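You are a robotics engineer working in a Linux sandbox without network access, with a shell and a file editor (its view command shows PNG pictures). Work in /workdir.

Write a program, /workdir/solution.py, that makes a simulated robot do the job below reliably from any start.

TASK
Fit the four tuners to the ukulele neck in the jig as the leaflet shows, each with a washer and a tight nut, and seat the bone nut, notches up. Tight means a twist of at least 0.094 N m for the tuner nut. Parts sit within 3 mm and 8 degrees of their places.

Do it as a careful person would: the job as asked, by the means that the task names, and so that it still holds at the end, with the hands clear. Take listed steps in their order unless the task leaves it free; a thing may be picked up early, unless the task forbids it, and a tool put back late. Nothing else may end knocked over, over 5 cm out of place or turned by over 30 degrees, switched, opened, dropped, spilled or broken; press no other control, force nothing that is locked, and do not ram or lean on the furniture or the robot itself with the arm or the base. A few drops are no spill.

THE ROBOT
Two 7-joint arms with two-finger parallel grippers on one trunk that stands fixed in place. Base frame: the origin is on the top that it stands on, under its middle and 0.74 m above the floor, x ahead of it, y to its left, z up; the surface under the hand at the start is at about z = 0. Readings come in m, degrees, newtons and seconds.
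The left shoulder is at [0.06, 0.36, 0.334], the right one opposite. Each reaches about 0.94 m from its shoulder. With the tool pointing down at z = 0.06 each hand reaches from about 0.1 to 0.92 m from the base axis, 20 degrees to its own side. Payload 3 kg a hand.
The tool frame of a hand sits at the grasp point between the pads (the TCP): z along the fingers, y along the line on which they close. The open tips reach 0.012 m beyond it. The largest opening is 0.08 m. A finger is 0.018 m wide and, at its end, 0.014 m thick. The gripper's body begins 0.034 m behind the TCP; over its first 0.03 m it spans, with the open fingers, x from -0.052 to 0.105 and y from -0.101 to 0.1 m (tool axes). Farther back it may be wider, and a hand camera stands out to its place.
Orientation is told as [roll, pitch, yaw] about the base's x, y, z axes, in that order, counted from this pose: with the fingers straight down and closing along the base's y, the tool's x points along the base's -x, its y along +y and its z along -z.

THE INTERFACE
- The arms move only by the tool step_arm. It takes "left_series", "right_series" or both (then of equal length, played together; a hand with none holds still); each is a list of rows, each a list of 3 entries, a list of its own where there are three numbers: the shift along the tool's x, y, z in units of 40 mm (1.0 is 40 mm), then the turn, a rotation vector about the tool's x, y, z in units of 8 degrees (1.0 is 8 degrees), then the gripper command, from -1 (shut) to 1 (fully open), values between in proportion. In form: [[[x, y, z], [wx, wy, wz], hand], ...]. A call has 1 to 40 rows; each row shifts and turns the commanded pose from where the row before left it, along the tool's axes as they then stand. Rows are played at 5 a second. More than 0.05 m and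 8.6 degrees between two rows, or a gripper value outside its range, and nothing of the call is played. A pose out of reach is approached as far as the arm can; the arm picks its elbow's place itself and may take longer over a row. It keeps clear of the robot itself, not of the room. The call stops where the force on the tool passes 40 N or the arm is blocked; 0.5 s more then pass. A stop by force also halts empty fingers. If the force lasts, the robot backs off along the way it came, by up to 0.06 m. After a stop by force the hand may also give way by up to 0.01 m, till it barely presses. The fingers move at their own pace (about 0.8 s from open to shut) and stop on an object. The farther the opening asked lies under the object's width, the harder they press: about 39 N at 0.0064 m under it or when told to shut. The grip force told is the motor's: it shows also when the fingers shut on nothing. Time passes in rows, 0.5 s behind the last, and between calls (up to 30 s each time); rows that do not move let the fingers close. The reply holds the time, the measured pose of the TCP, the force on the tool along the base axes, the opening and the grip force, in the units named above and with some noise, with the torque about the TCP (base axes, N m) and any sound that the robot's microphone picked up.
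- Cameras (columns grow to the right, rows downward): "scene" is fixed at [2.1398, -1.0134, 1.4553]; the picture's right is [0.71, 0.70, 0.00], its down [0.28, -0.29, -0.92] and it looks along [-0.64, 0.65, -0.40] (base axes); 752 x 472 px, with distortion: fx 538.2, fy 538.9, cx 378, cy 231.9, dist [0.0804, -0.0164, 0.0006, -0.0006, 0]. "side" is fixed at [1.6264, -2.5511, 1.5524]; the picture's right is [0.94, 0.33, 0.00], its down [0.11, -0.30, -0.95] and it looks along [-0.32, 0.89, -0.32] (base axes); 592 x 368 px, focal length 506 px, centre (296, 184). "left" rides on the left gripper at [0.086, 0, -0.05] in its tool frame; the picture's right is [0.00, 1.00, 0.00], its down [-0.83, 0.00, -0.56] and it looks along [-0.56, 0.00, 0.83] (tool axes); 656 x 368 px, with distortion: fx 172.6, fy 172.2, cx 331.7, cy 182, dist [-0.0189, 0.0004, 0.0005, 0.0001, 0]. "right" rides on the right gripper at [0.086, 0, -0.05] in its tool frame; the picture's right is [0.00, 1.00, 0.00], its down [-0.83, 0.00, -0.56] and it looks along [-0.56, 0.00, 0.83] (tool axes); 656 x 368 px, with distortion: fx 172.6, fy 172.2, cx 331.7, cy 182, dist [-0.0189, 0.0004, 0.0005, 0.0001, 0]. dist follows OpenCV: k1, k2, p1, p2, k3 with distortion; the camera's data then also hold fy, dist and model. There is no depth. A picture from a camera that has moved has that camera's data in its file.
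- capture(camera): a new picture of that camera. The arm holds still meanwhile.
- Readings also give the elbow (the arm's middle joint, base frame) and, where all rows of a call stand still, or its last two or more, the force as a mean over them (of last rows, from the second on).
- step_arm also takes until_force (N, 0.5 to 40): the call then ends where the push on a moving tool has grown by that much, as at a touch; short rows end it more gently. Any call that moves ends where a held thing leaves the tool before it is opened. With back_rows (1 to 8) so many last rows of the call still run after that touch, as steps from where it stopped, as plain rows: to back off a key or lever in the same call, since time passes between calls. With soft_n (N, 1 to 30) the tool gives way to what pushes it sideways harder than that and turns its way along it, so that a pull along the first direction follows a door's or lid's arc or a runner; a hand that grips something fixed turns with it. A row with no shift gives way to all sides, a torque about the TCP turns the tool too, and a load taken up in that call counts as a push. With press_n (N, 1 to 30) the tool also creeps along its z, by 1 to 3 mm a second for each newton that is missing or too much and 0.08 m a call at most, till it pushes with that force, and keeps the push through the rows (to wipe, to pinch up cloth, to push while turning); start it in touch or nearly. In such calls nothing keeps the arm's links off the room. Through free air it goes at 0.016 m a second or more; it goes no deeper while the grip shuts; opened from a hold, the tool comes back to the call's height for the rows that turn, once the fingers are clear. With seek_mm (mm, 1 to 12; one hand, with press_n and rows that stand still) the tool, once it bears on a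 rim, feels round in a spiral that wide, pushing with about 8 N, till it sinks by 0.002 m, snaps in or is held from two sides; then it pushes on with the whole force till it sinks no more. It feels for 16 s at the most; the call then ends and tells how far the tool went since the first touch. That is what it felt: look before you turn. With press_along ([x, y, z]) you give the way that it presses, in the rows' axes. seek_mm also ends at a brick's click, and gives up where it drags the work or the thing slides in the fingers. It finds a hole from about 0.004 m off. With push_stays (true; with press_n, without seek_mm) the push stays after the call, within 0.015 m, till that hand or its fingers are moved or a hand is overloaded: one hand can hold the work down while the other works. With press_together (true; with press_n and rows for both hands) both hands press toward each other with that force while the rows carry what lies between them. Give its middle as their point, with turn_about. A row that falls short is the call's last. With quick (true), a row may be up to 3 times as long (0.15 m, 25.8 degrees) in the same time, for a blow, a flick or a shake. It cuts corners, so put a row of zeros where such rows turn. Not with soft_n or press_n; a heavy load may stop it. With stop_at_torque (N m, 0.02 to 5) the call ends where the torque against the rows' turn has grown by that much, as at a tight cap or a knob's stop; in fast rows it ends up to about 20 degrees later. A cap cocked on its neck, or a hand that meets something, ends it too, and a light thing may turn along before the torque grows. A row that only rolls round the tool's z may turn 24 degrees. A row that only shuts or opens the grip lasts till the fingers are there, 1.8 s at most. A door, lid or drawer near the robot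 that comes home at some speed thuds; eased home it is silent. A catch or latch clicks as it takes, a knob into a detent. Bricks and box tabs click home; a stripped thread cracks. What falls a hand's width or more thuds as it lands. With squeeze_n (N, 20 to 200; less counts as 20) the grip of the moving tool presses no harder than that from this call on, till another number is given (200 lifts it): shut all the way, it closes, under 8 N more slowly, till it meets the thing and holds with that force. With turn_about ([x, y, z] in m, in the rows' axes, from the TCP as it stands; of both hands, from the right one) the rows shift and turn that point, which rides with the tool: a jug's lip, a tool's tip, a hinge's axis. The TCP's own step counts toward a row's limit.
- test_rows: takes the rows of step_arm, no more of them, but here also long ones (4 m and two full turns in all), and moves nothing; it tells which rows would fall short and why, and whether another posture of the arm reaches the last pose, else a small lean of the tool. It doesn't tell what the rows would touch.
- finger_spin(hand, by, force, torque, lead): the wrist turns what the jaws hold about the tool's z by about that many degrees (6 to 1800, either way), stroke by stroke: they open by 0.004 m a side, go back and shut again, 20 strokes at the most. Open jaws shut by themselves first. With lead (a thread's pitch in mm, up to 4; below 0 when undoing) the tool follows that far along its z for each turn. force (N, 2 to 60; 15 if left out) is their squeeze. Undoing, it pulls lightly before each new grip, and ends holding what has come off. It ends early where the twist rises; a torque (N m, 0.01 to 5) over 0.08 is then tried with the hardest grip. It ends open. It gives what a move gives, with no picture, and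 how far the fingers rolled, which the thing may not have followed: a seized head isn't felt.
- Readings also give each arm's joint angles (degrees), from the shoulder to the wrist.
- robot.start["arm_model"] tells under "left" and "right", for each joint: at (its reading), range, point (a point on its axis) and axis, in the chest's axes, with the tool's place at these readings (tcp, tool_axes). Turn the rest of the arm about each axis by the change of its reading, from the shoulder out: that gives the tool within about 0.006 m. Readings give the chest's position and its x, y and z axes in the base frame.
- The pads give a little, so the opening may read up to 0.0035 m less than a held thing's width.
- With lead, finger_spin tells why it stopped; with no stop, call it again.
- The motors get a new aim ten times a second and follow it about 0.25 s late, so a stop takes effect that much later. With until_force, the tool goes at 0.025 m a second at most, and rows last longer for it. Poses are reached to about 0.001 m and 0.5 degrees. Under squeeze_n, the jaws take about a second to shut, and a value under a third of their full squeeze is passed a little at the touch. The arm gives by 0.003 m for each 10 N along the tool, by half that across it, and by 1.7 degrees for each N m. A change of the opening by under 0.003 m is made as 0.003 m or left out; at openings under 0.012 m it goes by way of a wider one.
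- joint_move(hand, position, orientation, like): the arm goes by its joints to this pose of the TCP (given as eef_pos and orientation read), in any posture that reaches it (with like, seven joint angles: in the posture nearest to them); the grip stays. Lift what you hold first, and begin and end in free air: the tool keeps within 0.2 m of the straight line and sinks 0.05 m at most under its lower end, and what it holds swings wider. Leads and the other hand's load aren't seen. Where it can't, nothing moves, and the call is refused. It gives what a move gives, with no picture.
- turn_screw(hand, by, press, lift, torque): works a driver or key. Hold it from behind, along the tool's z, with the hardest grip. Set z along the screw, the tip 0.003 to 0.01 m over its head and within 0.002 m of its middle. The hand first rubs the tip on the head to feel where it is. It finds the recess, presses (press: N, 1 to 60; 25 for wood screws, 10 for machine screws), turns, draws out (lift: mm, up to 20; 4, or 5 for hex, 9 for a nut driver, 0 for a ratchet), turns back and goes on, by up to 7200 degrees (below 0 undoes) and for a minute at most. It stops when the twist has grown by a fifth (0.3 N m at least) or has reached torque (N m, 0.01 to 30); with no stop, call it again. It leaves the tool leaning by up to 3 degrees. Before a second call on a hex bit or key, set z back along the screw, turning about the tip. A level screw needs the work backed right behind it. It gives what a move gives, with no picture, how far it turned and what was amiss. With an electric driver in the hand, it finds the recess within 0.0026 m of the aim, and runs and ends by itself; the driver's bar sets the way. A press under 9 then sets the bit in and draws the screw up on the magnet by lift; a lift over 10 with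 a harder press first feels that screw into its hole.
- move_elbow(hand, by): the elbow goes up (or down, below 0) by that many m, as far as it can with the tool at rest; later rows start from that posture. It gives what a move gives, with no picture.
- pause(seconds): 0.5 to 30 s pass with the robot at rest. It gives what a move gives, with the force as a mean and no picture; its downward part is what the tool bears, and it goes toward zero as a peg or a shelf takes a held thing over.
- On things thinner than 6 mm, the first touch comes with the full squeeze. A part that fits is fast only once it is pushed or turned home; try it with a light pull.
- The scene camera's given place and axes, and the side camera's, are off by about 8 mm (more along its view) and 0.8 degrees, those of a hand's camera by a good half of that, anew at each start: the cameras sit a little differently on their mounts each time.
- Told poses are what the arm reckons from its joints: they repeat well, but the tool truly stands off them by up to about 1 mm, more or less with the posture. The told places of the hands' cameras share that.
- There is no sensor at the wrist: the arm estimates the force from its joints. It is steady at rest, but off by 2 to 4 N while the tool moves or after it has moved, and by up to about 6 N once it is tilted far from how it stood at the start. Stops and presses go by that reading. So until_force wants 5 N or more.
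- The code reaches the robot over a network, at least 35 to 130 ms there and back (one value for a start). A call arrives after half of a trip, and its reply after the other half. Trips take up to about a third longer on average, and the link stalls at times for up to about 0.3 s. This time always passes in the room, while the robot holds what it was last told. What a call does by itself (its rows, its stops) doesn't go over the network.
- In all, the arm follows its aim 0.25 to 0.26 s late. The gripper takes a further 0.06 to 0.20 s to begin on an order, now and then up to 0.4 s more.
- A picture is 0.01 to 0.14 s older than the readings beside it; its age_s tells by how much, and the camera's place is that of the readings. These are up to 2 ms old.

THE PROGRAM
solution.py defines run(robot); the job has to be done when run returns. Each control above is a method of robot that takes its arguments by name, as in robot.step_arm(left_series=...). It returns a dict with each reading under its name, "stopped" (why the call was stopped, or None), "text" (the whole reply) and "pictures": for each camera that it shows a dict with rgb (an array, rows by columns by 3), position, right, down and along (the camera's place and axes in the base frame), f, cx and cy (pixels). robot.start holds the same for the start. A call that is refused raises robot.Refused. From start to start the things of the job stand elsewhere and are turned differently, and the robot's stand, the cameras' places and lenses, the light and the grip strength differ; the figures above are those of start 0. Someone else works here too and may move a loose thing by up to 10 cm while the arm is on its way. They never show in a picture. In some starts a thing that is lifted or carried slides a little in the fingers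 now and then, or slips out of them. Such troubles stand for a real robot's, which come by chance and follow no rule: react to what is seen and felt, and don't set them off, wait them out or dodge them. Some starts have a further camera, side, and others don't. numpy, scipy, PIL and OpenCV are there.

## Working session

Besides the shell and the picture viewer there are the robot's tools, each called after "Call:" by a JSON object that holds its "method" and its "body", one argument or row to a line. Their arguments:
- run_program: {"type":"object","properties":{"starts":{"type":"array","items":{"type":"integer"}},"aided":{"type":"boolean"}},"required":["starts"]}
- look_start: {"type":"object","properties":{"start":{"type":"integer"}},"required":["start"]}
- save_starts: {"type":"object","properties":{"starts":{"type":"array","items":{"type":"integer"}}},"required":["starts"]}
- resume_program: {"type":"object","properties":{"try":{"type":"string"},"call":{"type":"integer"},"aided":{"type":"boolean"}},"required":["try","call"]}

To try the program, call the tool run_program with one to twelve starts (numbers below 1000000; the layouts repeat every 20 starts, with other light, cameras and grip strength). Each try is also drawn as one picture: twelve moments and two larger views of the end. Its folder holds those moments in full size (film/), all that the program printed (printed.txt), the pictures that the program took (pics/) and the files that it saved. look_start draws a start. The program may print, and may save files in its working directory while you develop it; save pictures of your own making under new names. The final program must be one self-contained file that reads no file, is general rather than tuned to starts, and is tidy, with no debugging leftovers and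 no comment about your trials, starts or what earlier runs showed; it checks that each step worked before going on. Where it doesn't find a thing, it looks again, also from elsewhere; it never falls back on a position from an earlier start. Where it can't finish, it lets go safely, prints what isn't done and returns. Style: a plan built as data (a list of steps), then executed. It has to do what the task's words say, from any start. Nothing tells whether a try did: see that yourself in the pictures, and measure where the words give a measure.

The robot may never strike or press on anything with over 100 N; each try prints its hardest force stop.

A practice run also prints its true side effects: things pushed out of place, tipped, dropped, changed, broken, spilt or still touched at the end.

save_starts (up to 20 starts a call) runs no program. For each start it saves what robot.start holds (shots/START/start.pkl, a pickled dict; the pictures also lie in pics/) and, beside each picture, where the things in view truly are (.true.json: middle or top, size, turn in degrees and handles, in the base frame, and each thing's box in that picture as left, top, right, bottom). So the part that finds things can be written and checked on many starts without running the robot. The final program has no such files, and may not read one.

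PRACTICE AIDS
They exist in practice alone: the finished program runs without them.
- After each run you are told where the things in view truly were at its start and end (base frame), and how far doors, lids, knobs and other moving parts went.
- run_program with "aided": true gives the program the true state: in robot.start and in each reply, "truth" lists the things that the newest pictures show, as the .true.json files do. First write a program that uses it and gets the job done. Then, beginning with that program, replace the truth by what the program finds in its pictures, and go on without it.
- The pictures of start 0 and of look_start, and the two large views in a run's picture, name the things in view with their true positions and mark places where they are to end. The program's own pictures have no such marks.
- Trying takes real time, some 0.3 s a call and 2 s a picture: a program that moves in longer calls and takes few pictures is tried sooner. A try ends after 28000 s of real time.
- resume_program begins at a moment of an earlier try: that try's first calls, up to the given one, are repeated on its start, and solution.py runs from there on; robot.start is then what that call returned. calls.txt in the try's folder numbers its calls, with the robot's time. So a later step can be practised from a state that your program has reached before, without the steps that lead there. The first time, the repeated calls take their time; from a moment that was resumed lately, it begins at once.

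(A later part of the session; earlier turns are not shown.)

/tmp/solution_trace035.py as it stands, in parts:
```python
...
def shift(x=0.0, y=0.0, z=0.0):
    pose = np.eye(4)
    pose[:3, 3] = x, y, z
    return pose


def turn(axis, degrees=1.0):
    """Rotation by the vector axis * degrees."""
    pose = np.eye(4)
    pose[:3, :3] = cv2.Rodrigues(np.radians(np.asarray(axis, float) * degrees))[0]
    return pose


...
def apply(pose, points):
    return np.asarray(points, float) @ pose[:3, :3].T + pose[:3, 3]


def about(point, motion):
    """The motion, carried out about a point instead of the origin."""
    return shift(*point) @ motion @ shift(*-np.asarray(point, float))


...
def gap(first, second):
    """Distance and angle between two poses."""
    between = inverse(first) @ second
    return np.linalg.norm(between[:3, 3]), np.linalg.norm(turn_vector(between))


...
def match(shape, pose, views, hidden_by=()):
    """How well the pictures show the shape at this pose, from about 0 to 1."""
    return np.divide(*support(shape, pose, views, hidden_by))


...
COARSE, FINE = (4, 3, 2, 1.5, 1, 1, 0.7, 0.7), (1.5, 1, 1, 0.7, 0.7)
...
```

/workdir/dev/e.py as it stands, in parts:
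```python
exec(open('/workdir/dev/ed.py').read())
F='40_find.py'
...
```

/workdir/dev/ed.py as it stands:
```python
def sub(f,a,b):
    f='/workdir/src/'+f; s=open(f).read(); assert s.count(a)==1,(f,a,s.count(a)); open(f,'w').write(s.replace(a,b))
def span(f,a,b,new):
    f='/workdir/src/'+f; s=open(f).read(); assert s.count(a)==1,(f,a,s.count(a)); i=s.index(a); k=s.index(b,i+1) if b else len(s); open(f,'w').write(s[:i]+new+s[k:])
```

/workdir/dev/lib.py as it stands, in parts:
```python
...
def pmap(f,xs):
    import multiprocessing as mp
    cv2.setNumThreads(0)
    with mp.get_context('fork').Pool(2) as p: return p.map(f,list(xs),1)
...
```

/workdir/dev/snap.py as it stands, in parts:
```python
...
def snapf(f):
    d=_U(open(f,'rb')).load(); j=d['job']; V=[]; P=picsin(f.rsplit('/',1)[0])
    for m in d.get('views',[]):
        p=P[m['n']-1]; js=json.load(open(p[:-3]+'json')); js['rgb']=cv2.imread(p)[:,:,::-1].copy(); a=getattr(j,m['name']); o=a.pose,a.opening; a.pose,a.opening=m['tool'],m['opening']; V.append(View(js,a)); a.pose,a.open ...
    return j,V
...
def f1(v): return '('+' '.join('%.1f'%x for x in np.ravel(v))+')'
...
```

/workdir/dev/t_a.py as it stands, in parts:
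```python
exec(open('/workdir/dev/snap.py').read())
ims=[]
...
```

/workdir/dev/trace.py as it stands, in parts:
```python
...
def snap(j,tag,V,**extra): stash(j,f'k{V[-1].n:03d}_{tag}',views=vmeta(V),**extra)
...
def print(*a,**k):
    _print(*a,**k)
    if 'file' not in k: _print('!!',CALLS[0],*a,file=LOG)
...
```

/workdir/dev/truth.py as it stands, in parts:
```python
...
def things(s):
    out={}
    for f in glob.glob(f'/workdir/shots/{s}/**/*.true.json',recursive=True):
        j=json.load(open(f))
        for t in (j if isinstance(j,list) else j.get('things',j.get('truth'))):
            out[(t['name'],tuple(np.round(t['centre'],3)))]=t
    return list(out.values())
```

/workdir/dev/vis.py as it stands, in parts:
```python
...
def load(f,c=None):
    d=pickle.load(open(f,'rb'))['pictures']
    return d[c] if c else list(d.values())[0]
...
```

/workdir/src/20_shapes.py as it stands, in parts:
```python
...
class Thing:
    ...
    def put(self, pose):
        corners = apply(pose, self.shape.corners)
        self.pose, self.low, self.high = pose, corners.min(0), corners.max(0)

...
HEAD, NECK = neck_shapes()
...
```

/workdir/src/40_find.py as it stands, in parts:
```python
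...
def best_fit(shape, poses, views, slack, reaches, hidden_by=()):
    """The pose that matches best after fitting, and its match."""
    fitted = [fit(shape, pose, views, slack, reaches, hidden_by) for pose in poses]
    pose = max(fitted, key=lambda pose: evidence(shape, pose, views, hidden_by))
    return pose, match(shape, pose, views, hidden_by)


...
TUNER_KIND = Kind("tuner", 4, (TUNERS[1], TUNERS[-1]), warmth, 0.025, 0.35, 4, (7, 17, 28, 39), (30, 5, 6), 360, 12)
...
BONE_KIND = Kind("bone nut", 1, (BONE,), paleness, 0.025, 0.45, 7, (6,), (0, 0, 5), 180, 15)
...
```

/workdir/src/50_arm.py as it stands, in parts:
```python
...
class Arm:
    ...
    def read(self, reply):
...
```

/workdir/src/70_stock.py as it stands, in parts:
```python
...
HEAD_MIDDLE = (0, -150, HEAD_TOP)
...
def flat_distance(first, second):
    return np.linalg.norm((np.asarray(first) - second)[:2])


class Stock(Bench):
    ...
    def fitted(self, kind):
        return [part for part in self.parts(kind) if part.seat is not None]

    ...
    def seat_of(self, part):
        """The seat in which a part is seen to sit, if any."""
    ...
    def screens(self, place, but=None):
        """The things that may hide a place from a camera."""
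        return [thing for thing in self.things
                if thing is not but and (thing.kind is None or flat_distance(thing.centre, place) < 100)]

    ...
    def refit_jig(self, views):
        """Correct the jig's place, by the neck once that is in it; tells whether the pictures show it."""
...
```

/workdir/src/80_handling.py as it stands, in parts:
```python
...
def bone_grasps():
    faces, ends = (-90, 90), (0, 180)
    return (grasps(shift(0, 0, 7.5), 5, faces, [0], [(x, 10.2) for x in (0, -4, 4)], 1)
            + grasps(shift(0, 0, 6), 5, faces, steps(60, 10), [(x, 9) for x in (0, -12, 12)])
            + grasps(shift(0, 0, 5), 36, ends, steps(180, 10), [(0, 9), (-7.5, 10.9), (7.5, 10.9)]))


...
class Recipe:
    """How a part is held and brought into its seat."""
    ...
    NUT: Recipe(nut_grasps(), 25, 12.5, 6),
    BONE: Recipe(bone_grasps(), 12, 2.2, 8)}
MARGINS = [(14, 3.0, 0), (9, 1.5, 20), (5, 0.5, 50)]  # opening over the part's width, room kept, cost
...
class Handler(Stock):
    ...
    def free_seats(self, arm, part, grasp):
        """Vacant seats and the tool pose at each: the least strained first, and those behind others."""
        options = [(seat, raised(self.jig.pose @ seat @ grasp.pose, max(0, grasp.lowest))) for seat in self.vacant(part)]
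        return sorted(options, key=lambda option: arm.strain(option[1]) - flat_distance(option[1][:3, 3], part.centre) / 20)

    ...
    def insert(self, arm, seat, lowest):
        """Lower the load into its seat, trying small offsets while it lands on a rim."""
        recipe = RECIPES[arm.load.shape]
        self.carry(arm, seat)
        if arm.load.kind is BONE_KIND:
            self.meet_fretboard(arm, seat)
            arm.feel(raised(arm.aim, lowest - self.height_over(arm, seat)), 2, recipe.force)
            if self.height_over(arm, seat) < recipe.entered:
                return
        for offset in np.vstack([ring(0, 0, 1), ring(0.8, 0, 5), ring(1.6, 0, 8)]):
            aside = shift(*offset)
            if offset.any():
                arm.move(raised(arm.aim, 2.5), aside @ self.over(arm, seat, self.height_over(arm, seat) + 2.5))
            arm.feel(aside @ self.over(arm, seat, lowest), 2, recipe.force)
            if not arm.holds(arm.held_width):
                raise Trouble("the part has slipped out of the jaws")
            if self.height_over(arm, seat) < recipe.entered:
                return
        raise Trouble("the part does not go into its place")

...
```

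```bash
cd /workdir && cat src/10_geometry.py src/20_shapes.py src/30_vision.py
```

```text
"""Fit four tuners, washers, nuts and the bone nut to a ukulele neck in its jig.

Lengths are millimetres, angles are degrees and poses are 4x4 matrices in the base
frame. Parts are found by fitting their edges to pictures of the hand cameras.
"""
import itertools
from dataclasses import dataclass
from functools import cached_property, lru_cache

import cv2
import numpy as np
from scipy.spatial.transform import Rotation


class Trouble(Exception):
    """A step did not work."""


class Astray(Trouble):
    """The jig or the neck is not where it was believed to be."""


# ---------------------------------------------------------------- geometry

X, Y, Z = np.eye(3)
FINGERS_DOWN = np.diag([-1.0, 1.0, -1.0, 1.0])


def shift(x=0.0, y=0.0, z=0.0):
    pose = np.eye(4)
    pose[:3, 3] = x, y, z
    return pose


def turn(axis, degrees=1.0):
    """Rotation by the vector axis * degrees."""
    pose = np.eye(4)
    pose[:3, :3] = cv2.Rodrigues(np.radians(np.asarray(axis, float) * degrees))[0]
    return pose


def turn_vector(pose):
    return Rotation.from_matrix(pose[:3, :3]).as_rotvec(degrees=True)


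def inverse(pose):
    return np.linalg.inv(pose)


def apply(pose, points):
    return np.asarray(points, float) @ pose[:3, :3].T + pose[:3, 3]


def about(point, motion):
    """The motion, carried out about a point instead of the origin."""
    return shift(*point) @ motion @ shift(*-np.asarray(point, float))


def blend(start, end, share):
    pose = start @ turn(turn_vector(inverse(start) @ end), share)
    pose[:3, 3] = start[:3, 3] + share * (end[:3, 3] - start[:3, 3])
    return pose


def gap(first, second):
    """Distance and angle between two poses."""
    between = inverse(first) @ second
    return np.linalg.norm(between[:3, 3]), np.linalg.norm(turn_vector(between))


def unit(vectors):
    vectors = np.asarray(vectors, float)
    return vectors / (np.linalg.norm(vectors, axis=-1, keepdims=True) + 1e-12)


def onto(first, second):
    """The least turn that takes one unit vector to another."""
    axis = np.cross(first, second)
    return turn(unit(axis), np.degrees(np.arctan2(np.linalg.norm(axis), first @ second)))


def wrap(degrees):
    return (degrees + 180) % 360 - 180


def bearing(vector):
    return np.degrees(np.arctan2(vector[1], vector[0]))


def level(degrees):
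    """The horizontal unit vector with this bearing."""
    return turn(Z, degrees)[:3, 0]


def tilt(pose):
    """Angle between the pose's z and the vertical."""
    return np.degrees(np.arccos(np.clip(pose[2, 2], -1, 1)))


def tool_down(point, yaw):
    """Tool pose with the fingers straight down; the camera trails behind the yaw."""
    return shift(*point) @ turn(Z, yaw) @ FINGERS_DOWN


def tool_yaw(pose):
    return bearing(pose[:3, 1]) - 90


def raised(pose, height):
    return shift(0, 0, height) @ pose


def between(poses, stride, swing):
    """Poses along the straight lines from the first pose through the others."""
    for start, end in zip(poses, poses[1:]):
        distance, angle = gap(start, end)
        count = int(max(1, np.ceil(distance / stride), np.ceil(angle / swing)))
        yield from (blend(start, end, (i + 1) / count) for i in range(count))


# ---------------------------------------------------------------- shapes

class Solid:
    """A convex body between two outlines with equally many corners."""

    def __init__(self, bottom, top, smooth=False, rims=(1.0, 1.0), sides=1.0):
        bottom, top = np.asarray(bottom, float), np.asarray(top, float)
        count = len(bottom)
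        self.corners = np.vstack([bottom, top])
        walls = np.cross(np.roll(bottom, -1, 0) - bottom, top - bottom)
        caps = [np.cross(rim[1] - rim[0], rim[2] - rim[1]) for rim in (bottom, top)]
        normals = unit(np.vstack([walls, caps]))
        anchors = np.vstack([bottom, bottom[:1], top[:1]])
        outward = np.sign(((anchors - self.corners.mean(0)) * normals).sum(1))
        self.normals = normals * outward[:, None]
        self.offsets = (anchors * self.normals).sum(1)
        self.edges = []  # start, end, the two faces' normals, outline only, weight
        for i in range(count):
            wall, before = self.normals[i], self.normals[i - 1]
            self.edges.append((bottom[i], top[i], wall, before, smooth, sides))
            for rim, cap, weight in zip((bottom, top), self.normals[count:], rims):
                self.edges.append((rim[i], rim[(i + 1) % count], wall, cap, False, weight))


def ring(radius, z, count=20, x=0.0, y=0.0):
    angles = np.arange(count) * 2 * np.pi / count
    return np.c_[x + radius * np.cos(angles), y + radius * np.sin(angles), np.full(count, z)]


def outline(corners, z):
    return np.c_[corners, np.full(len(corners), z)]


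def rectangle(xs, ys):
    return [(xs[0], ys[0]), (xs[1], ys[0]), (xs[1], ys[1]), (xs[0], ys[1])]


def mirrored(half):
    """A closed outline from its half at positive x."""
    return list(half) + [(-x, y) for x, y in half[::-1] if x]


def prism(corners, zs, **options):
    return Solid(outline(corners, zs[0]), outline(corners, zs[1]), **options)


def box(xs, ys, zs, **options):
    return prism(rectangle(xs, ys), zs, **options)


def cone(radii, zs, frame=np.eye(4), **options):
    ends = [apply(frame, ring(radius, z)) for radius, z in zip(radii, zs)]
    return Solid(*ends, smooth=True, **options)


def marks(points, facing=Z, closed=True, weight=1.0):
    """Edges drawn on a face."""
    points = np.asarray(points, float)
    pairs = zip(points, np.roll(points, -1, 0)) if closed else zip(points, points[1:])
    return [(start, end, facing, facing, False, weight) for start, end in pairs]


class Shape:
    """Solids and marks, sampled along their edges."""

    def __init__(self, solids, drawn=(), spacing=1.5):
        self.solids = solids
        self.corners = np.vstack([solid.corners for solid in solids])
        self.centre = (self.corners.min(0) + self.corners.max(0)) / 2
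        self.half = self.corners.max(0) - self.centre
        self.normals = np.vstack([solid.normals for solid in solids])
        self.offsets = np.concatenate([solid.offsets for solid in solids])
        self.first_face = np.cumsum([0] + [len(solid.offsets) for solid in solids[:-1]])
        samples = []
        for start, end, *rest in [edge for solid in solids for edge in solid.edges] + list(drawn):
            count = max(1, round(np.linalg.norm(end - start) / spacing))
            samples += [(start + (end - start) * (i + 0.5) / count, unit(end - start), *rest)
                        for i in range(count)]
        columns = [np.array(column) for column in zip(*samples)]
        self.skeleton = np.vstack([columns[0], self.corners])
        (self.points, self.tangents, self.face_a, self.face_b, self.outline_only,
         self.weights) = (column[columns[-1] > 0] for column in columns)

    def distance(self, points):
        """Distance of points from the body, below zero inside it."""
        heights = points @ self.normals.T - self.offsets
        return np.maximum.reduceat(heights, self.first_face, axis=1).min(1)

    def hides(self, points, eye, margin):
        """Whether the body, grown by a margin, stands between the eye and each point."""
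        heights = points @ self.normals.T - self.offsets - margin
        rates = (eye - points) @ self.normals.T
        crossing = -heights / np.where(np.abs(rates) < 1e-9, 1e-9, rates)
        enter = np.maximum.reduceat(np.where(rates < 0, crossing, 0), self.first_face, axis=1)
        leave = np.minimum.reduceat(np.where(rates < 0, 1, crossing), self.first_face, axis=1)
        return (np.maximum(enter, 0) < np.minimum(leave, 1)).any(1)

    def in_sight(self, eye):
        """Which edge samples show from an eye in the shape's frame."""
        sight = eye - self.points
        front_a, front_b = (sight * self.face_a).sum(1) > 0, (sight * self.face_b).sum(1) > 0
        seen = np.flatnonzero(np.where(self.outline_only, front_a ^ front_b, front_a | front_b))
        return seen[~self.hides(self.points[seen], eye, -0.4)]


class Thing:
    """A shape at the pose where it is believed to be."""

    def __init__(self, shape, pose, kind=None, score=0.0):
        self.shape, self.kind = shape, kind
        self.score = score  # how well it matched the pictures
        self.seat = None  # its pose in the jig's frame, once it is fitted
        self.snags = 0  # how often handling it has failed
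        self.put(pose)

    def put(self, pose):
        corners = apply(pose, self.shape.corners)
        self.pose, self.low, self.high = pose, corners.min(0), corners.max(0)

    @property
    def centre(self):
        return apply(self.pose, self.shape.centre)

    def clearance(self, other, enough=12.0):
        """The gap to another thing, below zero where they overlap."""
        least = max((self.low - other.high).max(), (other.low - self.high).max())
        if least > enough:
            return least
        least, between_them = enough, inverse(other.pose) @ self.pose
        for body, points in ((other.shape, apply(between_them, self.shape.skeleton)),
                             (self.shape, apply(inverse(between_them), other.shape.skeleton))):
            near = (np.abs(points - body.centre) < body.half + enough).all(1)
            if near.any():
                least = min(least, body.distance(points[near]).min())
        return least


# ---------------------------------------------------------------- the parts
# The jig's frame lies on the bench under its middle, with the neck's head towards -y.
# The neck's frame is the jig's when it is seated; the others' z is up when they are fitted.

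MAT_TOP, PLATE_TOP, BLOCK_TOP, POCKET_FLOOR = 10.0, 22.0, 56.0, 48.0
HEAD_BOTTOM, HEAD_TOP, SLOT_FLOOR, FRETBOARD_TOP = 60.0, 72.0, 73.0, 79.0
POSTS = [(19.0, -173.0), (19.0, -127.0), (-19.0, -173.0), (-19.0, -127.0)]
PEGS = [(0.0, 258.0), (0.0, 304.0), (-46.0, 258.0), (-46.0, 304.0)]
PEG_SHOULDER, REST_TOP = 18.0, 48.0
REST_MIDDLE = (165.0, -150.0, REST_TOP)
SLOT_Y = -88.0
BUSH_TOP, POST_TOP = 32.0, 43.0
WASHER_HEIGHT, NUT_HEIGHT, BONE_HEIGHT = 1.6, 6.5, 10.0
FINGERTIP = 12.4
UNSEEN = dict(rims=(0, 0), sides=0)  # for solids whose edges are not looked for


def tuner_shape(side, spacing=1.5):
    """A tuner with its shaft along x, offset to the left (side 1) or right (side -1)."""
    knob = [(23, -6.5), (25, -9), (33, -9), (36.6, -5.5), (36.6, 5.5), (33, 9), (25, 9), (23, 6.5)]
    return Shape([
        box((-9.6, 9.6), (-9.6, 9.6), (0, 11.3), rims=(0.4, 1), sides=0.5),
        cone((3.85, 3.85), (11.3, BUSH_TOP), rims=(0, 0)),
        cone((3, 2.2), (BUSH_TOP, 37.3), rims=(0, 0)),
        cone((2.2, 3), (37.3, 42.2), rims=(0, 1)),
        cone((2.1, 2.1), (9.6, 23), shift(0, 5 * side, 6) @ turn(Y, 90), rims=(0, 0)),
        prism(np.add(knob, (0, 5 * side)), (3.2, 8.8), smooth=True)], spacing=spacing)


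def jig_shape():
    drawn = []
    for x, y in POSTS:
        out = np.sign(x)
        rim = [(15.5, 1.5), (10.3, 1.5), (10.3, -10.3), (-10.3, -10.3), (-10.3, 10.3), (10.3, 10.3)]
        drawn += marks([(x + out * u, y + v, BLOCK_TOP) for u, v in rim], closed=False, weight=2)
    solids = [box((-60, 60), (-210, 210), (MAT_TOP, PLATE_TOP), rims=(0, 0.2), sides=0),
              box((-34.5, 34.5), (-198, -102), (PLATE_TOP, BLOCK_TOP), rims=(0, 0.7), sides=0)]
    solids += [box(xs, (144, 184), (PLATE_TOP, 32), rims=(0, 0), sides=0)
               for xs in ((27, 37), (-37, -27))]
    return Shape(solids, drawn, spacing=2.5)


def neck_shapes():
    """The head by itself, and the whole neck."""
    def back(y, half_width):
        angles = np.linspace(0, np.pi, 7)
        return np.c_[half_width * np.cos(angles), np.full(7, y), 73 - 13.5 * np.sin(angles)]

    half = [(22.5, -206.5), (32.8, -196), (32.8, -110), (18, -94)]
    head = prism(mirrored(half), (HEAD_BOTTOM, HEAD_TOP), rims=(0.3, 0), sides=0)
    drawn = marks(outline(half[::-1] + [(0, -201)] + [(-x, y) for x, y in half], HEAD_TOP), closed=False)
    for x, y in POSTS:
        drawn += marks(ring(4.25, HEAD_TOP, 16, x, y), weight=2) + marks(ring(4.25, HEAD_BOTTOM, 16, x, y), -Z, weight=2)
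    frets = -85 + 432 * (1 - 2 ** (-np.arange(16) / 12))
    dots = [edge for fret in (5, 7, 10, 12, 15)
            for edge in marks(ring(2.6, FRETBOARD_TOP, 8, 0, frets[fret - 1:fret + 1].mean()))]
    heel = ring(1, 0, 12)[:, :2] * (24, 18) + (0, 164)
    return Shape([head], drawn, spacing=2.5), Shape([
        head, box((-18, 18), (-94, -91), (HEAD_BOTTOM, 76), rims=(0, 1), sides=0),
        prism(mirrored([(17.8, -85), (23.5, 210.5)]), (73, FRETBOARD_TOP), rims=(0.1, 0.6), sides=0),
        Solid(back(-94, 17.8), back(186, 23), smooth=True, rims=(0, 0), sides=0.3),
        prism(heel, (PLATE_TOP, 70), smooth=True, rims=(0.4, 0), sides=0.4)], drawn + dots, spacing=2.5)


def ring_part(solid, hole, height):
    return Shape([solid], marks(ring(hole, height)) + marks(ring(hole, 0), -Z), spacing=1.2)


def bone_shape():
    notches = []
    for y in (-13.9, -13.1, -4.9, -4.1, 4.1, 4.9, 13.1, 13.9):
        notches += marks([(-2, y, BONE_HEIGHT), (2, y, BONE_HEIGHT)], closed=False, weight=0.5)
    return Shape([box((-2.5, 2.5), (-18, 18), (0, BONE_HEIGHT))], notches, spacing=1.2)


def mat_shape():
    """The mat with its pegs and the neck's rest; its frame is that of an unmoved jig."""
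    solids = [box((-90, 230), (-360, 360), (0, MAT_TOP), **UNSEEN),
              box((140, 190), (-175, -125), (MAT_TOP, REST_TOP), rims=(0, 0.3), sides=0)]
    solids += [prism(ring(5.5, 0, 8, x, y)[:, :2], (MAT_TOP, PEG_SHOULDER), **UNSEEN) for x, y in PEGS]
    return Shape(solids, marks(outline(rectangle((-87, 227), (-357, 357)), MAT_TOP)), spacing=5)


@lru_cache
def finger_shape(opening):
    """The fingers at this opening, in the tool's frame."""
    solids = []
    for side in (-1, 1):
        def section(inner, outer, half, z):
            return outline(rectangle((-half, half), side * (opening / 2 + np.array([inner, outer]))), z)
        solids += [Solid(section(0, 14, 9, FINGERTIP), section(0, 14, 9, -6)),
                   Solid(section(7, 15, 10, -6), section(11, 26, 12, -21)),
                   Solid(section(11, 26, 12, -21), section(11, 26, 12, -36))]
    return Shape(solids, spacing=3)


HAND = Shape([box((-34, 34), (-104, 104), (-125, -32)), box((-55, 109), (-22, 22), (-100, -39)),
              prism(ring(60, 0, 8)[:, :2], (-290, -125))], spacing=6)
FOREARM = Shape([prism(ring(80, 0, 8)[:, :2], (-60, 250))], spacing=15)
LEAFLET = Shape([Solid(outline(rectangle((-92.5, 92.5), (-210, 210)), 0),
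                       outline(rectangle((-3, 3), (-210, 210)), 265))], spacing=8)
MAT = mat_shape()
TUNERS = {side: tuner_shape(side) for side in (1, -1)}
JIG = jig_shape()
HEAD, NECK = neck_shapes()
WASHER = ring_part(cone((8.5, 8.5), (0, WASHER_HEIGHT), rims=(0.3, 1), sides=0), 4.15, WASHER_HEIGHT)
NUT = ring_part(Solid(ring(7.6, 0, 6), ring(7.6, NUT_HEIGHT, 6), sides=0.4), 3.9, NUT_HEIGHT)
BONE = bone_shape()


# ---------------------------------------------------------------- pictures and edge fitting

class View:
    """A picture of a hand camera."""

    def __init__(self, picture, arm):
        self.rgb = picture["rgb"]
        self.arm, self.tool = arm, arm.pose
        self.fingers = finger_shape(round(arm.opening))
        self.focal = np.array([picture["f"], picture.get("fy", picture["f"])])
        self.middle = np.array([picture["cx"], picture["cy"]])
        self.lens = np.array(picture.get("dist", np.zeros(5)), float)

    @property
    def camera(self):
        return self.tool @ self.arm.mount

    @property
    def eye(self):
        return self.camera[:3, 3]

    @cached_property
    def shades(self):
        """Logarithmic colours, in which an edge is as strong in shadow as in light."""
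        return np.log(self.rgb.astype(np.float32) + 25)

    @cached_property
    def directions(self):
        """Edge direction as a doubled-angle vector whose length saturates with contrast."""
        smooth = cv2.GaussianBlur(self.shades, (0, 0), 0.6)
        du, dv = (cv2.Sobel(smooth, -1, *order, scale=1 / 8) for order in ((1, 0), (0, 1)))
        field = np.dstack([(du * du - dv * dv).sum(2), 2 * (du * dv).sum(2)])
        return field / ((du * du + dv * dv).sum(2, keepdims=True) + 0.07 ** 2)

    @cached_property
    def open_pixels(self):
        """Where the picture shows something else than the hand itself."""
        mask = np.zeros(self.rgb.shape[:2], np.uint8)
        mask[2:int(self.middle[1] + 0.78 * self.focal[1]), 2:-2] = 1
        for solid in self.fingers.solids:
            corners = self.project(apply(self.tool, solid.corners))
            cv2.fillConvexPoly(mask, cv2.convexHull(corners.round().astype(np.int32)), 0)
        return cv2.erode(mask, np.ones((3, 3))).astype(np.float32)

    def project(self, points):
        return self.pixels(apply(inverse(self.camera), points))

    def pixels(self, local):
        depth = np.maximum(local[..., 2], 1.0)
        u, v = local[..., 0] / depth, local[..., 1] / depth
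        k1, k2, p1, p2, k3 = self.lens.tolist()
        r2 = np.minimum(u * u + v * v, 9)
        radial = 1 + r2 * (k1 + r2 * (k2 + r2 * k3))
        return self.middle + self.focal * np.stack([u * radial + 2 * p1 * u * v + p2 * (r2 + 2 * u * u),
                                                    v * radial + p1 * (r2 + 2 * v * v) + 2 * p2 * u * v], -1)

    def slopes(self, points):
        """Pixels moved per millimetre along each base axis."""
        here = self.project(points)
        return np.stack([(self.project(points + 0.1 * axis) - here) * 10 for axis in np.eye(3)], -1)

    def sample(self, image, pixels):
        pixels = pixels.astype(np.float32)
        return cv2.remap(image, pixels[..., 0], pixels[..., 1], cv2.INTER_LINEAR,
                         borderMode=cv2.BORDER_REPLICATE)

    def pick(self, image, pixels):
        columns, rows = (np.clip(pixels[..., i] + 0.5, 0, image.shape[1 - i] - 1).astype(int) for i in (0, 1))
        return image[rows, columns]

    def shows(self, points, hidden_by=()):
        """Whether points lie in the picture and are covered by neither the hand nor other things."""
        pixels = self.project(points)
        local, eye = apply(inverse(self.tool), points), apply(inverse(self.tool), self.eye)
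        seen = ((pixels > 3) & (pixels < np.array(self.rgb.shape[1::-1]) - 4)).all(1)
        seen &= local[:, 2] - eye[2] > 0.26 * np.abs(eye[0] - local[:, 0])
        seen &= ~self.fingers.hides(local, eye, 0.5)
        for thing in hidden_by:
            frame = inverse(thing.pose)
            seen &= ~thing.shape.hides(apply(frame, points), apply(frame, self.eye), -0.3)
        return seen

    def edges(self, shape, pose, hidden_by=()):
        """The shape's visible edge samples: points, pixels, normals, slopes across, weights."""
        seen = shape.in_sight(apply(inverse(pose), self.eye))
        seen = seen[self.shows(apply(pose, shape.points[seen]), hidden_by)]
        points = apply(pose, shape.points[seen])
        slopes = self.slopes(points)
        along = np.einsum("nij,nj->ni", slopes, shape.tangents[seen] @ pose[:3, :3].T)
        normals = unit(along[:, ::-1] * (-1, 1))
        weights = shape.weights[seen] * np.minimum(1, np.linalg.norm(along, axis=1))
        return points, self.project(points), normals, np.einsum("ni,nij->nj", normals, slopes), weights

    def nearest_edges(self, pixels, normals, reach):
        """Offset along each normal to the likeliest edge, and how distinct that edge is."""
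        if not len(pixels):
            return np.zeros(0), np.zeros(0)
        half = int(5 * max(1, reach)) + 1
        steps = np.arange(-half, half + 1) / 2
        lines = pixels[:, None] + steps[:, None] * normals[:, None]
        along = normals[:, None, ::-1] * (-1, 1)
        profile = sum(self.sample(self.shades, lines + k * along) for k in (-1, 0, 1)) / 3
        contrast, steps = np.linalg.norm(profile[:, 2:] - profile[:, :-2], axis=2), steps[1:-1]
        rows = np.arange(len(pixels))
        best = (contrast * np.exp(-0.5 * (steps / (1.5 * reach)) ** 2)).argmax(1)
        for _ in range(2):
            around = np.clip(best[:, None] + (-1, 0, 1), 0, len(steps) - 1)
            best = around[rows, contrast[rows[:, None], around].argmax(1)]
        peak = contrast[rows, best]
        crest = np.maximum(contrast - 0.5 * peak[:, None], 0) * (np.abs(steps - steps[best, None]) <= 1.5)
        return crest @ steps / (crest.sum(1) + 1e-9), peak ** 2 / (peak ** 2 + 0.08 ** 2)


def doubled(normals):
    u, v = normals[..., 0], normals[..., 1]
    return np.stack([u * u - v * v, 2 * u * v], -1)


def support(shape, pose, views, hidden_by=()):
    """How much of the shape's edges the pictures show at this pose, and how much they should."""
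    total, weight = 0.0, 3.0
    for view in views:
        _, pixels, normals, _, weights = view.edges(shape, pose, hidden_by)
        if len(pixels):
            found = view.sample(view.directions, pixels[None])[0]
            total += (found * doubled(normals)).sum(1) @ weights
            weight += weights.sum()
    return total, weight


def match(shape, pose, views, hidden_by=()):
    """How well the pictures show the shape at this pose, from about 0 to 1."""
    return np.divide(*support(shape, pose, views, hidden_by))


def evidence(shape, pose, views, hidden_by=()):
    """A score to choose between shapes or poses that show different amounts of edge."""
    return np.dot(support(shape, pose, views, hidden_by), (1, -0.25))


def robust_step(rows, offsets, weights, reach, slack, so_far):
    """Least squares that discounts stray edges and keeps within the slack of the first guess."""
    rows, step = rows * slack, np.zeros(len(slack))
    prior = so_far / np.maximum(slack, 1e-9)
    for _ in range(5):
        trust = 4 * weights / (1 + ((offsets - rows @ step) / (0.7 * reach)) ** 2) ** 2
        step = np.linalg.solve(rows.T @ (trust[:, None] * rows) + np.eye(len(slack)),
                               rows.T @ (trust * offsets) - prior)
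    return step * slack


def motion_rows(frame, points, slopes):
    """Pixels moved by shifts along and turns about a frame's axes."""
    local = slopes @ frame[:3, :3]
    return np.c_[local, np.radians(np.cross(apply(inverse(frame), points), local))]


def small_motion(step):
    return shift(*step[:3]) @ turn(step[3:])


COARSE, FINE = (4, 3, 2, 1.5, 1, 1, 0.7, 0.7), (1.5, 1, 1, 0.7, 0.7)
FREE, FLAT, SLIDING = (2, 2, 2, 5, 5, 5), (2, 2, 0, 0, 0, 5), (1, 1, 0, 0, 0, 0)


def fit(shape, pose, views, slack=FREE, reaches=FINE, hidden_by=(), frame=None):
    """Refine a pose; slack is its doubt along and about a frame, by default upright at its centre."""
    slack, so_far = np.array(slack, float), np.zeros(6)
    frame = inverse(pose) @ (shift(*apply(pose, shape.centre)) if frame is None else frame)
    for reach in reaches:
        terms = []
        for view in views:
            points, pixels, normals, slopes, weights = view.edges(shape, pose, hidden_by)
            offsets, distinct = view.nearest_edges(pixels, normals, reach)
            terms.append((motion_rows(pose @ frame, points, slopes), offsets, weights * distinct))
        step = robust_step(*map(np.concatenate, zip(*terms)), reach, slack, so_far)
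        pose, so_far = pose @ frame @ small_motion(step) @ inverse(frame), so_far + step
    return pose


def fit_mount(arm, shape, pose, views, reaches, hidden_by=()):
    """Refine the camera's place on the hand together with a shape's place on the bench."""
    slack, so_far = np.array([5, 5, 8, 0.6, 0.6, 0.6, 8, 8, 0, 0, 0, 2]), np.zeros(12)
    for reach in reaches:
        terms = []
        for view in views:
            points, pixels, normals, slopes, weights = view.edges(shape, pose, hidden_by)
            offsets, distinct = view.nearest_edges(pixels, normals, reach)
            rows = np.c_[-motion_rows(view.camera, points, slopes), motion_rows(pose, points, slopes)]
            terms.append((rows, offsets, weights * distinct))
        step = robust_step(*map(np.concatenate, zip(*terms)), reach, slack, so_far)
        arm.mount = arm.mount @ small_motion(step[:6])
        pose, so_far = pose @ small_motion(step[6:]), so_far + step
    return pose


def rough_match(shape, poses, views, blur, thin):
    """The match of many poses at once, on blurred edges and with every thin-th sample."""
    chosen = np.random.default_rng(0).permutation(len(shape.points))[::thin]
    points, tangents, weights = shape.points[chosen], shape.tangents[chosen], shape.weights[chosen]
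    total, weight = np.zeros(len(poses)), np.full(len(poses), 3.0)
    for view in views:
        field = cv2.GaussianBlur(view.directions * view.open_pixels[..., None], (0, 0), blur)
        for part in np.array_split(np.arange(len(poses)), len(poses) * len(chosen) // 300000 + 1):
            local = (inverse(view.camera) @ poses[part])[:, :3].astype(np.float32)
            eyes = -np.einsum("nji,nj->ni", local[..., :3], local[..., 3])
            front_a, front_b = (eyes @ face[chosen].T > (points * face[chosen]).sum(1)
                                for face in (shape.face_a, shape.face_b))
            pose, sample = np.nonzero(np.where(shape.outline_only[chosen], front_a ^ front_b, front_a | front_b))
            place = (local @ np.c_[points, np.ones(len(points))].T.astype(np.float32))[pose, :, sample]
            way = (local[..., :3] @ tangents.T.astype(np.float32))[pose, :, sample]
            along = way[:, :2] - place[:, :2] * way[:, 2:] / np.maximum(place[:, 2:], 1)
            length = np.linalg.norm(along, axis=1) + 1e-9
            pixels = view.pixels(place)
            counts = weights[sample] * np.minimum(length, 1) * view.pick(view.open_pixels, pixels)
            agree = -(view.pick(field, pixels) * doubled(along / length[:, None])).sum(1)
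            total[part] += np.bincount(pose, agree * counts, len(part))
            weight[part] += np.bincount(pose, counts, len(part))
    return total / np.maximum(weight, 0.6 * weight.max())


def search(shape, poses, views, blur=1.5, thin=3, count=1, apart=6.0):
    """The best matching of many poses, each unlike the better ones."""
    found, scores = [], rough_match(shape, poses, views, blur, thin)
    order = np.argsort(-scores)[:3000]
    tips = np.einsum("nij,kj->nki", poses[order, :3, :3], shape.centre + np.diag(shape.half)) + poses[order, None, :3, 3]
    while len(order) and len(found) < count:
        found.append(poses[order[0]])
        unlike = np.linalg.norm(tips - tips[0], axis=2).max(1) > apart
        order, tips = order[unlike], tips[unlike]
    return found


def scattered(poses, centre, count, shifts, swing):
    """The poses and random neighbours of them, shifted along and turned about their own axes."""
    chance = np.random.default_rng(count)
    poses = np.repeat(poses, count, 0)
    motions = np.tile(np.eye(4), (len(poses), 1, 1))
    motions[:, :3, :3] = Rotation.from_rotvec(chance.normal(0, swing, (len(poses), 3)), degrees=True).as_matrix()
    motions[:, :3, 3] = centre - motions[:, :3, :3] @ centre + chance.normal(0, shifts, (len(poses), 3))
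    motions[::count] = np.eye(4)
    return poses @ motions


def steps(reach, step):
    return np.arange(-(reach // step), reach // step + 1) * step


def grid(xs, ys, zs=(0,)):
    return np.stack(np.meshgrid(xs, ys, zs, indexing="ij"), -1)


def spread(turns, places, anchor=(0, 0, 0)):
    """Every turn combined with every place of the anchor."""
    places = np.reshape(places, (-1, 3))
    poses = np.repeat(np.asarray(turns) @ shift(*-np.asarray(anchor, float)), len(places), 0)
    poses[:, :3, 3] += np.tile(places, (len(turns), 1))
    return poses
```

```bash
cd /workdir && cat dev/snap.py dev/ed.py dev/fake.py dev/plan_test.py dev/lib.py | cut -c1-220
```

```text
exec(open('/workdir/dev/lib.py').read())
NAMED={k:v for k,v in globals().items() if isinstance(v,(Shape,Kind)) or k in ('Job','Arm','Thing')}; NAMED.update(T1=TUNERS[1],T2=TUNERS[-1])
class _U(pickle.Unpickler):
    def persistent_load(self,k): return None if k=='robot' else NAMED[k]
def rd(run): return sorted(glob.glob(f'/workdir/runs/{run}*'),key=len)[0]
def picsin(d): return sorted((f for f in glob.glob(d+'/pics/*.png') if not f.split('/')[-1].startswith('000')),key=lambda f:int(f.split('/')[-1].split('_')[0]))
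def pics(run): return picsin(rd(run))
def snapf(f):
    d=_U(open(f,'rb')).load(); j=d['job']; V=[]; P=picsin(f.rsplit('/',1)[0])
    for m in d.get('views',[]):
        p=P[m['n']-1]; js=json.load(open(p[:-3]+'json')); js['rgb']=cv2.imread(p)[:,:,::-1].copy(); a=getattr(j,m['name']); o=a.pose,a.opening; a.pose,a.opening=m['tool'],m['opening']; V.append(View(js,a)); a.pose,a.open
    return j,V
def SN(run,n,tag=''): return snapf(sorted(glob.glob(rd(run)+f'/k{n:03d}_{tag}*.pkl'))[0])
def f1(v): return '('+' '.join('%.1f'%x for x in np.ravel(v))+')'
def holder(j): return j.left if j.left.load else j.right
def sub(f,a,b):
    f='/workdir/src/'+f; s=open(f).read(); assert s.count(a)==1,(f,a,s.count(a)); open(f,'w').write(s.replace(a,b))
def span(f,a,b,new):
    f='/workdir/src/'+f; s=open(f).read(); assert s.count(a)==1,(f,a,s.count(a)); i=s.index(a); k=s.index(b,i+1) if b else len(s); open(f,'w').write(s[:i]+new+s[k:])
exec(open('/workdir/dev/lib.py').read())
START=pickle.load(open('/workdir/shots/0/start.pkl','rb'))
PARTS=pickle.load(open('/workdir/data/parts.pkl','rb'))
KN={k.name:k for k in KINDS}
class FakeRobot:
    start=START
    class Refused(Exception): pass
    def test_rows(self,**k): return {}
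def fake_move(self,*poses,**k):
    self.aim=self.pose=poses[-1]; self.opening=self.held_width if self.load else self.asked_opening
    if self.load: self.load.put(self.pose@self.hold)
    return True
def fake_job(s):
    Arm.move=fake_move; Arm.look=lambda self:None; Arm.grip=lambda self,o,q=0:setattr(self,'asked_opening',o); Arm.holds=lambda self,w:True
    Job.check_still_there=Job.check_hold=Job.refit_jig=Job.find_missing=lambda *a,**k:True
    j=Job(FakeRobot()); b,T=BIG(s); j.things=[T[3],T[2],T[0],T[1]]; j.mat,j.leaflet,j.jig,j.neck=j.things
    for k,side,pose,*r in PARTS[s]:
        if k=='washer': continue
        kind=KN[k]; sh=kind.shapes[side<0]
        if kind is NUT_KIND and tilt(pose)>90: pose=pose@about(NUT.centre,turn(Y,180))
        j.things.append(Thing(sh,pose,kind,.5))
    for x,y in PEGS: j.things.append(Thing(WASHER,j.mat.pose@shift(x,y,18),WASHER_KIND,.8))
    return j
def nm(j,t): return t.kind.name if t.kind else {MAT:'mat',JIG:'jig',NECK:'neck',LEAFLET:'leaf'}[t.shape]
def worst(j,arm,pose,opening):
    mv=dict(fing=Thing(finger_shape(round(opening)),pose),hand=Thing(HAND,pose),fore=arm.forearm(pose))
    return min([(round(float(m.low[2]),1),k,'table') for k,m in mv.items()]+[(round(float(m.clearance(t)),1),k,nm(j,t)) for k,m in mv.items() for t in j.things])
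def why(j,part,arm,fits=False,n=6):
    out=[]
    for g in RECIPES[part.shape].grasps:
        p=part.pose@g.pose
        if hand_tilt(p)<50 and (g.lowest is not None or not fits):
            w=min(worst(j,arm,p,g.width+5),worst(j,arm,p,g.width+2),worst(j,arm,drawn_back(p,10),g.width+5))
            out.append((w,arm.reaches(p,3),f'tilt {hand_tilt(p):.0f} yaw {tool_yaw(p):.0f} w{g.width} wr {np.linalg.norm(arm.wrist(p)[0]-arm.shoulder):.0f} j7 {arm.wrist(p)[1]:.0f}'))
    for r in (True,False):
        for o in sorted([o for o in out if o[1]==r],reverse=True)[:n]: print('  ',o)
def whyroute(j,arm,end):
    start=arm.aim; tight=[(p[:3,3],j.room(arm,p)-1) for p in (start,end)]; print('   from',start[:3,3],round(tool_yaw(start)),'to',end[:3,3],round(tool_yaw(end)),round(hand_tilt(end)),[round(t[1],1) for t in tight])
    for way in list(j.ways(arm,start,end))[::3]:
        for p in between([start]+way,12,7):
            need=min([9.]+[r+.2*np.linalg.norm(p[:3,3]-q) for q,r in tight])
            if not(arm.reaches(p,0) or np.linalg.norm(p[:3,3]-start[:3,3])<40) or j.room(arm,p)<need:
                print('    ',p[:3,3].round(),round(tool_yaw(p)),'wr',round(np.linalg.norm(arm.wrist(p)[0]-arm.shoulder)),round(arm.wrist(p)[1]),worst(j,arm,p,arm.asked_opening),round(j.room(arm,p),1),round(need,1)); brea
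exec(open('/workdir/dev/fake.py').read())
import sys
def one(s):
    j=fake_job(s); txt=f'{s}:'; t00=time.time()
    j.clear_hands()
    take0=Job.take
    def take(self,arm,part,grasp,opening):
        p=part.pose@grasp.pose; r=take0(self,arm,part,grasp,opening); self.last=f'{arm.name[0]}{hand_tilt(p):.0f}'+('' if opening-grasp.width>13.9 else f'/w{opening-grasp.width:.0f}')+('' if r else '!'); self.fails+=not 
    j.take=take.__get__(j)
    for part in j.parts(TUNER_KIND)+[j.neck]+j.parts(WASHER_KIND)+j.parts(NUT_KIND)+j.parts(BONE_KIND):
        txt+=' '+(part.kind.name[0].upper() if part.kind else 'K'); j.fails=0; t0=time.time()
        try:
            if part is j.neck:
                j.last=''; j.inspect=lambda *a:True; j.make_room(); txt+='{'+j.last+'}' if j.last else ''
            for k in range(3):
                t=j.take_to_fit(part)
                if t: break
                t1=tilt(part.pose); j.rearrange(part); txt+=f'[{j.last} t{t1:.0f}>{tilt(part.pose):.0f}]'
                if part.kind and tilt(part.pose)<30: c=part.centre; p=about(c,onto(part.pose[:3,2],Z))@part.pose; part.put(raised(p,j.ground().under(c)-p[2,3]))
            else: txt+='NONE'; continue
            arm,grasp,seat=t; txt+=j.last if j.last[1:]!='0' else ''
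            ways=[]; r0=Job.route
            def route(a,e): w=r0(j,a,e); ways.append('x' if w is None else '^' if max(p[2,3] for p in w)>max(e[2,3],a.aim[2,3])+3 else '-'); return w
            j.route=route
            if part.kind: j.carry(arm,seat)
            del j.route; txt+=''.join(ways[:-1])
            arm.move(j.over(arm,seat,max(0,grasp.lowest))); j.let_go(arm); part.seat=seat; j.move_jig(j.jig.pose)
        except Trouble as e:
            txt+=f'<{e}>'; j.left.load=j.right.load=None
        if j.fails: txt+=f'(f{j.fails})'
        if time.time()-t0>8: txt+=f'({time.time()-t0:.0f}s)'
    print(txt,round(time.time()-t00),flush=True)
pmap(one,eval(sys.argv[1]))
import glob,json
for f in sorted(glob.glob('/workdir/src/*.py'))+['/workdir/dev/dbg.py']: exec(compile(open(f).read(),f,'exec'))
def pic(f,opening=80,mount=None):
    j=json.load(open(f+'.json')); j['rgb']=cv2.imread(f+'.png')[:,:,::-1].copy(); a=FakeArm(); a.opening=opening
    C=shift(*np.array(j['position'])*1000); C[:3,:3]=Rotation.from_matrix(np.stack([j['right'],j['down'],j['along']],1)).as_matrix()
    M=shift(86,0,-50); M[:3,:3]=Rotation.from_matrix(np.array([[0,1,0],[-.827,0,-.5625],[-.5625,0,.827]]).T).as_matrix()
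    a.pose=C@inverse(M); a.mount=M if mount is None else mount; return View(j,a)
def ortho(v,x0,x1,y0,y1,z,k=4,grid=10):
    xs=np.arange(x0,x1,1/k); ys=np.arange(y1,y0,-1/k); P=np.dstack([*np.meshgrid(xs,ys),np.full((len(ys),len(xs)),z)])
    im=v.sample(v.rgb,v.project(P)).copy()
    for x in range(int(np.ceil(x0/grid))*grid,int(x1),grid):
        for y in range(int(np.ceil(y0/grid))*grid,int(y1),grid): cv2.circle(im,(int((x-x0)*k),int((y1-y)*k)),2 if x%50==0 and y%50==0 else 1,(255,0,255) if x%50==0 and y%50==0 else (255,255,0),-1)
    return im
import time
def D(s,n): return loadk(f'/workdir/data/{s}/{n}.pkl')
def TR(s,name): return [t for t in pickle.load(open(f'/workdir/data/{s}/truth.pkl','rb')) if name in t['name']]
def cen(t): return np.array(t['centre'])*1000
def draw(v,items,k=1):
    im=cv2.resize(v.rgb,None,fx=k,fy=k)
    for n,it in enumerate(items):
        for q in (v.edges(*it)[1]+.5)*k-.5: cv2.circle(im,tuple(np.round(q*16).astype(int)),10,[(255,0,255),(0,255,255),(255,255,0),(0,0,255)][n%4],-1,cv2.LINE_AA,4)
    return im
def pmap(f,xs):
    import multiprocessing as mp
    cv2.setNumThreads(0)
    with mp.get_context('fork').Pool(2) as p: return p.map(f,list(xs),1)
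def BIG(s):
    b=pickle.load(open('/workdir/data/big.pkl','rb'))[s]
    return b,[Thing(JIG,b['jig']),Thing(NECK,b['neck']),Thing(LEAFLET,b['leaflet']),Thing(MAT,b['mat'])]
```

```bash
cd /workdir && for d in runs/035_* runs/036_* runs/037_*; do if grep -q "seat the bone" $d/log.txt; then echo $d $(sed -n '/== .* seat the bone/,$p' $d/log.txt | grep -E "tap|!!|take|CHANGED" | sed 's/  */ /g; s/take [a-z]* bone nut True//; s/open.*miss/m/' | tr '\n' '|' | cut -c1-330); fi; done
```

```text
runs/035_start0 tilt 0 yaw 23 m (0.1 0.0 1.1)| tap (0.3 -0.5 1.3) free|!! 1018 The tuners, washers, nuts and the bone nut are fitted.|
runs/035_start1
runs/035_start10 tilt 0 yaw 41 m (0.3 0.0 0.6)| tap (1.6 -1.2 2.4) free| tap (2.2 -0.3 0.0) free|!! 931 The tuners, washers, nuts and the bone nut are fitted.|
runs/035_start12
runs/035_start15 tilt 0 yaw -125 m (0.1 0.0 0.3)| tap (-0.4 -0.2 1.1) free|!! 844 The tuners, washers, nuts and the bone nut are fitted.|
runs/035_start17 !! 868 seat the bone nut: the jaws met something on their way down| tilt 40 yaw 10 m (-0.6 0.0 1.3)| tilt 40 yaw 15 m (0.3 0.0 0.4)| tilt 40 yaw 15 m (-0.2 0.0 -0.8)| tilt 30 yaw -255 m (0.5 0.0 -0.2)|!! 967 seat the bone nut: the bone nut could not be set up for fitting| tilt 40 yaw -15 m (-0.2 0.0 0.1)| tilt 40 yaw 75 m
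runs/035_start2
runs/035_start3
runs/035_start6 tilt 0 yaw -66 m (-0.1 0.0 0.3)| tap (1.1 0.2 1.9) free|!! 778 The tuners, washers, nuts and the bone nut are fitted.|
runs/035_start8
runs/037_start11
runs/037_start13 tilt 24 yaw -89 m (0.2 0.0 0.6)| tap (-0.6 -0.0 3.1)| tap (0.5 0.1 4.8)| tap (-0.1 0.5 5.2)| tap (-1.2 0.6 4.9)| tap (-0.9 -0.2 2.9)| tap (-0.3 -0.7 2.5)| tap (0.6 0.1 2.5)| tap (1.1 0.8 5.0)| tap (-0.4 1.4 5.0)| tap (-1.6 0.9 5.0)| tap (-2.5 -0.2 2.8)| tap (-1.5 -0.7 3.4)| tap (-1.0 -1.5 3.7)| tap (0.5 -0.5 3.9)|!! 782 seat t
runs/037_start14
runs/037_start16
runs/037_start17
runs/037_start18 tilt 0 yaw -38 m (-0.2 0.0 -0.1)| tap (0.2 -0.2 0.9)|!! 879 The tuners, washers, nuts and the bone nut are fitted.|
runs/037_start2 tilt 0 yaw -40 m (-0.9 0.0 -0.3)| tap (-0.6 -0.1 0.9)|!! 769 The tuners, washers, nuts and the bone nut are fitted.|
runs/037_start4 tilt 27 yaw -46 m (0.4 0.0 0.2)| tap (-0.2 0.1 1.9)|!! 861 The tuners, washers, nuts and the bone nut are fitted.|
runs/037_start5 tilt 13 yaw -45 m (0.1 0.0 0.4)| tap (0.8 0.3 1.6)|!! 863 The tuners, washers, nuts and the bone nut are fitted.|
runs/037_start7 tilt 0 yaw -121 m (-0.6 0.0 0.4)| tap (-0.3 -0.6 2.0)|!! 771 seat the bone nut: the bone nut is not seen in its place| tilt 45 yaw -269 m (-0.1 0.0 0.4)| tilt 0 yaw -17 m (0.5 0.0 0.1)| tap (0.3 -0.3 2.4)| tap (1.2 0.9 2.2)| tap (0.4 1.2 1.7)|!! 851 seat the bone nut: the bone nut is not seen in its place|!! 864 The tuners,
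runs/037_start8 tilt 0 yaw -119 m (-0.1 0.0 1.0)| tap (0.4 -0.2 1.7)|!! 809 The tuners, washers, nuts and the bone nut are fitted.|
runs/037_start9grep: runs/036_start8/log.txt: No such file or directory
```

```bash
cd /workdir && cat > /tmp/e1.py <<'EOF'
exec(open('/workdir/dev/ed.py').read())
span('80_handling.py','        if arm.load.kind is BONE_KIND:\n            self.meet','        for offset in np.vstack','')
sub('80_handling.py','max(0, grasp.lowest)','max(1, grasp.lowest)')
sub('80_handling.py','for x in (0, -4, 4)], 1)','for x in (0, -4, 4)], -1.5)')
sub('80_handling.py','Recipe(bone_grasps(), 12, 2.2, 8)','Recipe(bone_grasps(), 12, 2, 8)')
EOF
python3 /tmp/e1.py; cat > /tmp/t1.py <<'EOF'
exec(open('/workdir/dev/snap.py').read())
def one(d):
    out=[]
    for f in sorted(glob.glob(d+'/k*_mneck.pkl')):
        j,V=snapf(f)
        hd=flat_distance(apply(j.neck.pose,HEAD_MIDDLE),apply(j.jig.pose,HEAD_MIDDLE))
        poses=[j.neck.pose@about(HEAD.centre,turn(Y,r)) for r in (0,-10,10)]
        pose,sc=best_fit(NECK,poses,V,(3,3,3,2,2,1),(6,5)+COARSE,j.things[4:])
        s=f'{d[-12:]} {f[-14:-10]} hd{hd:.1f} sc{sc:.2f} d{f1(gap(pose,j.neck.pose))}'
        j.neck.put(pose)
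        if hd<70:
            j.neck.seat=j.seat_of(j.neck); s+=' seated' if j.neck.seat is not None else ' NOT'
            if j.neck.seat is not None: j.refit_jig(V[:3])
            T=j.fitted(TUNER_KIND)
            s+=' '+' '.join('%.2f'%match(t.shape,t.pose,V[:3],j.screens(t.centre,t)) for t in T)
            s+=' | off '+' '.join('%.2f'%match(t.shape,shift(4,4,0)@t.pose,V[:3],j.screens(t.centre,t)) for t in T)
        out.append(s)
    return out
for o in pmap(one,sorted(glob.glob('/workdir/runs/037_*'))): print('\n'.join(o))
EOF
OMP_NUM_THREADS=1 python3 /tmp/t1.py
```

```text
/037_start11 k090 hd164.3 sc0.73 d(0.3 0.2)
/037_start11 k102 hd0.5 sc0.60 d(0.2 0.1) seated 0.49 0.50 0.51 0.48 | off 0.05 0.10 0.01 -0.04
/037_start13 k067 hd164.5 sc0.69 d(0.0 0.0)
/037_start13 k079 hd0.6 sc0.58 d(0.3 0.3) seated 0.41 0.53 0.53 0.41 | off 0.06 -0.02 0.02 0.09

/037_start16 k083 hd249.6 sc0.67 d(0.1 0.1)
/037_start16 k089 hd163.9 sc0.67 d(0.1 0.1)
/037_start16 k101 hd0.7 sc0.58 d(0.1 0.0) seated 0.33 0.42 0.51 0.50 | off 0.04 -0.01 0.07 0.02
/037_start17 k106 hd196.2 sc0.72 d(0.1 0.1)
/037_start17 k118 hd0.5 sc0.60 d(0.1 0.1) seated 0.47 0.55 0.51 0.54 | off -0.03 0.08 0.05 -0.03
/037_start18 k071 hd164.1 sc0.67 d(0.0 0.0)
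/037_start18 k080 hd164.4 sc0.64 d(0.2 0.1)
/037_start18 k092 hd0.1 sc0.56 d(0.1 0.0) seated 0.49 0.49 0.49 0.52 | off -0.04 0.07 0.01 -0.00
s/037_start2 k074 hd164.2 sc0.72 d(0.0 0.0)
s/037_start2 k086 hd0.5 sc0.62 d(0.1 0.0) seated 0.49 0.49 0.47 0.51 | off -0.03 0.04 0.09 0.00
s/037_start4 k076 hd128.4 sc0.72 d(0.0 0.0)
s/037_start4 k088 hd0.1 sc0.62 d(0.0 0.0) seated 0.53 0.48 0.48 0.48 | off -0.02 0.05 0.11 -0.03
s/037_start5 k067 hd224.7 sc0.74 d(0.0 0.0)
s/037_start5 k079 hd155.8 sc0.69 d(0.2 0.1)
s/037_start5 k091 hd0.9 sc0.59 d(0.3 0.2) seated 0.54 0.47 0.50 0.41 | off -0.01 -0.02 0.02 0.04
s/037_start7 k073 hd233.3 sc0.75 d(0.0 0.0)
s/037_start7 k085 hd1.0 sc0.59 d(0.0 0.0) seated 0.54 0.48 0.48 0.43 | off 0.05 0.10 0.03 -0.05
s/037_start8 k081 hd164.2 sc0.70 d(0.0 0.0)
s/037_start8 k090 hd164.5 sc0.66 d(0.4 0.2)
s/037_start8 k102 hd0.9 sc0.57 d(0.2 0.1) seated 0.46 0.42 0.48 0.45 | off -0.00 0.02 0.00 -0.00
s/037_start9 k083 hd164.7 sc0.74 d(0.0 0.0)
s/037_start9 k092 hd53.2 sc0.06 d(12.8 11.6) NOT 0.49 0.50 0.52 0.53 | off -0.03 -0.10 -0.11 -0.03
s/037_start9 k100 hd53.2 sc0.06 d(14.1 11.4) NOT 0.39 0.34 0.49 0.41 | off -0.09 -0.02 -0.20 -0.01
```

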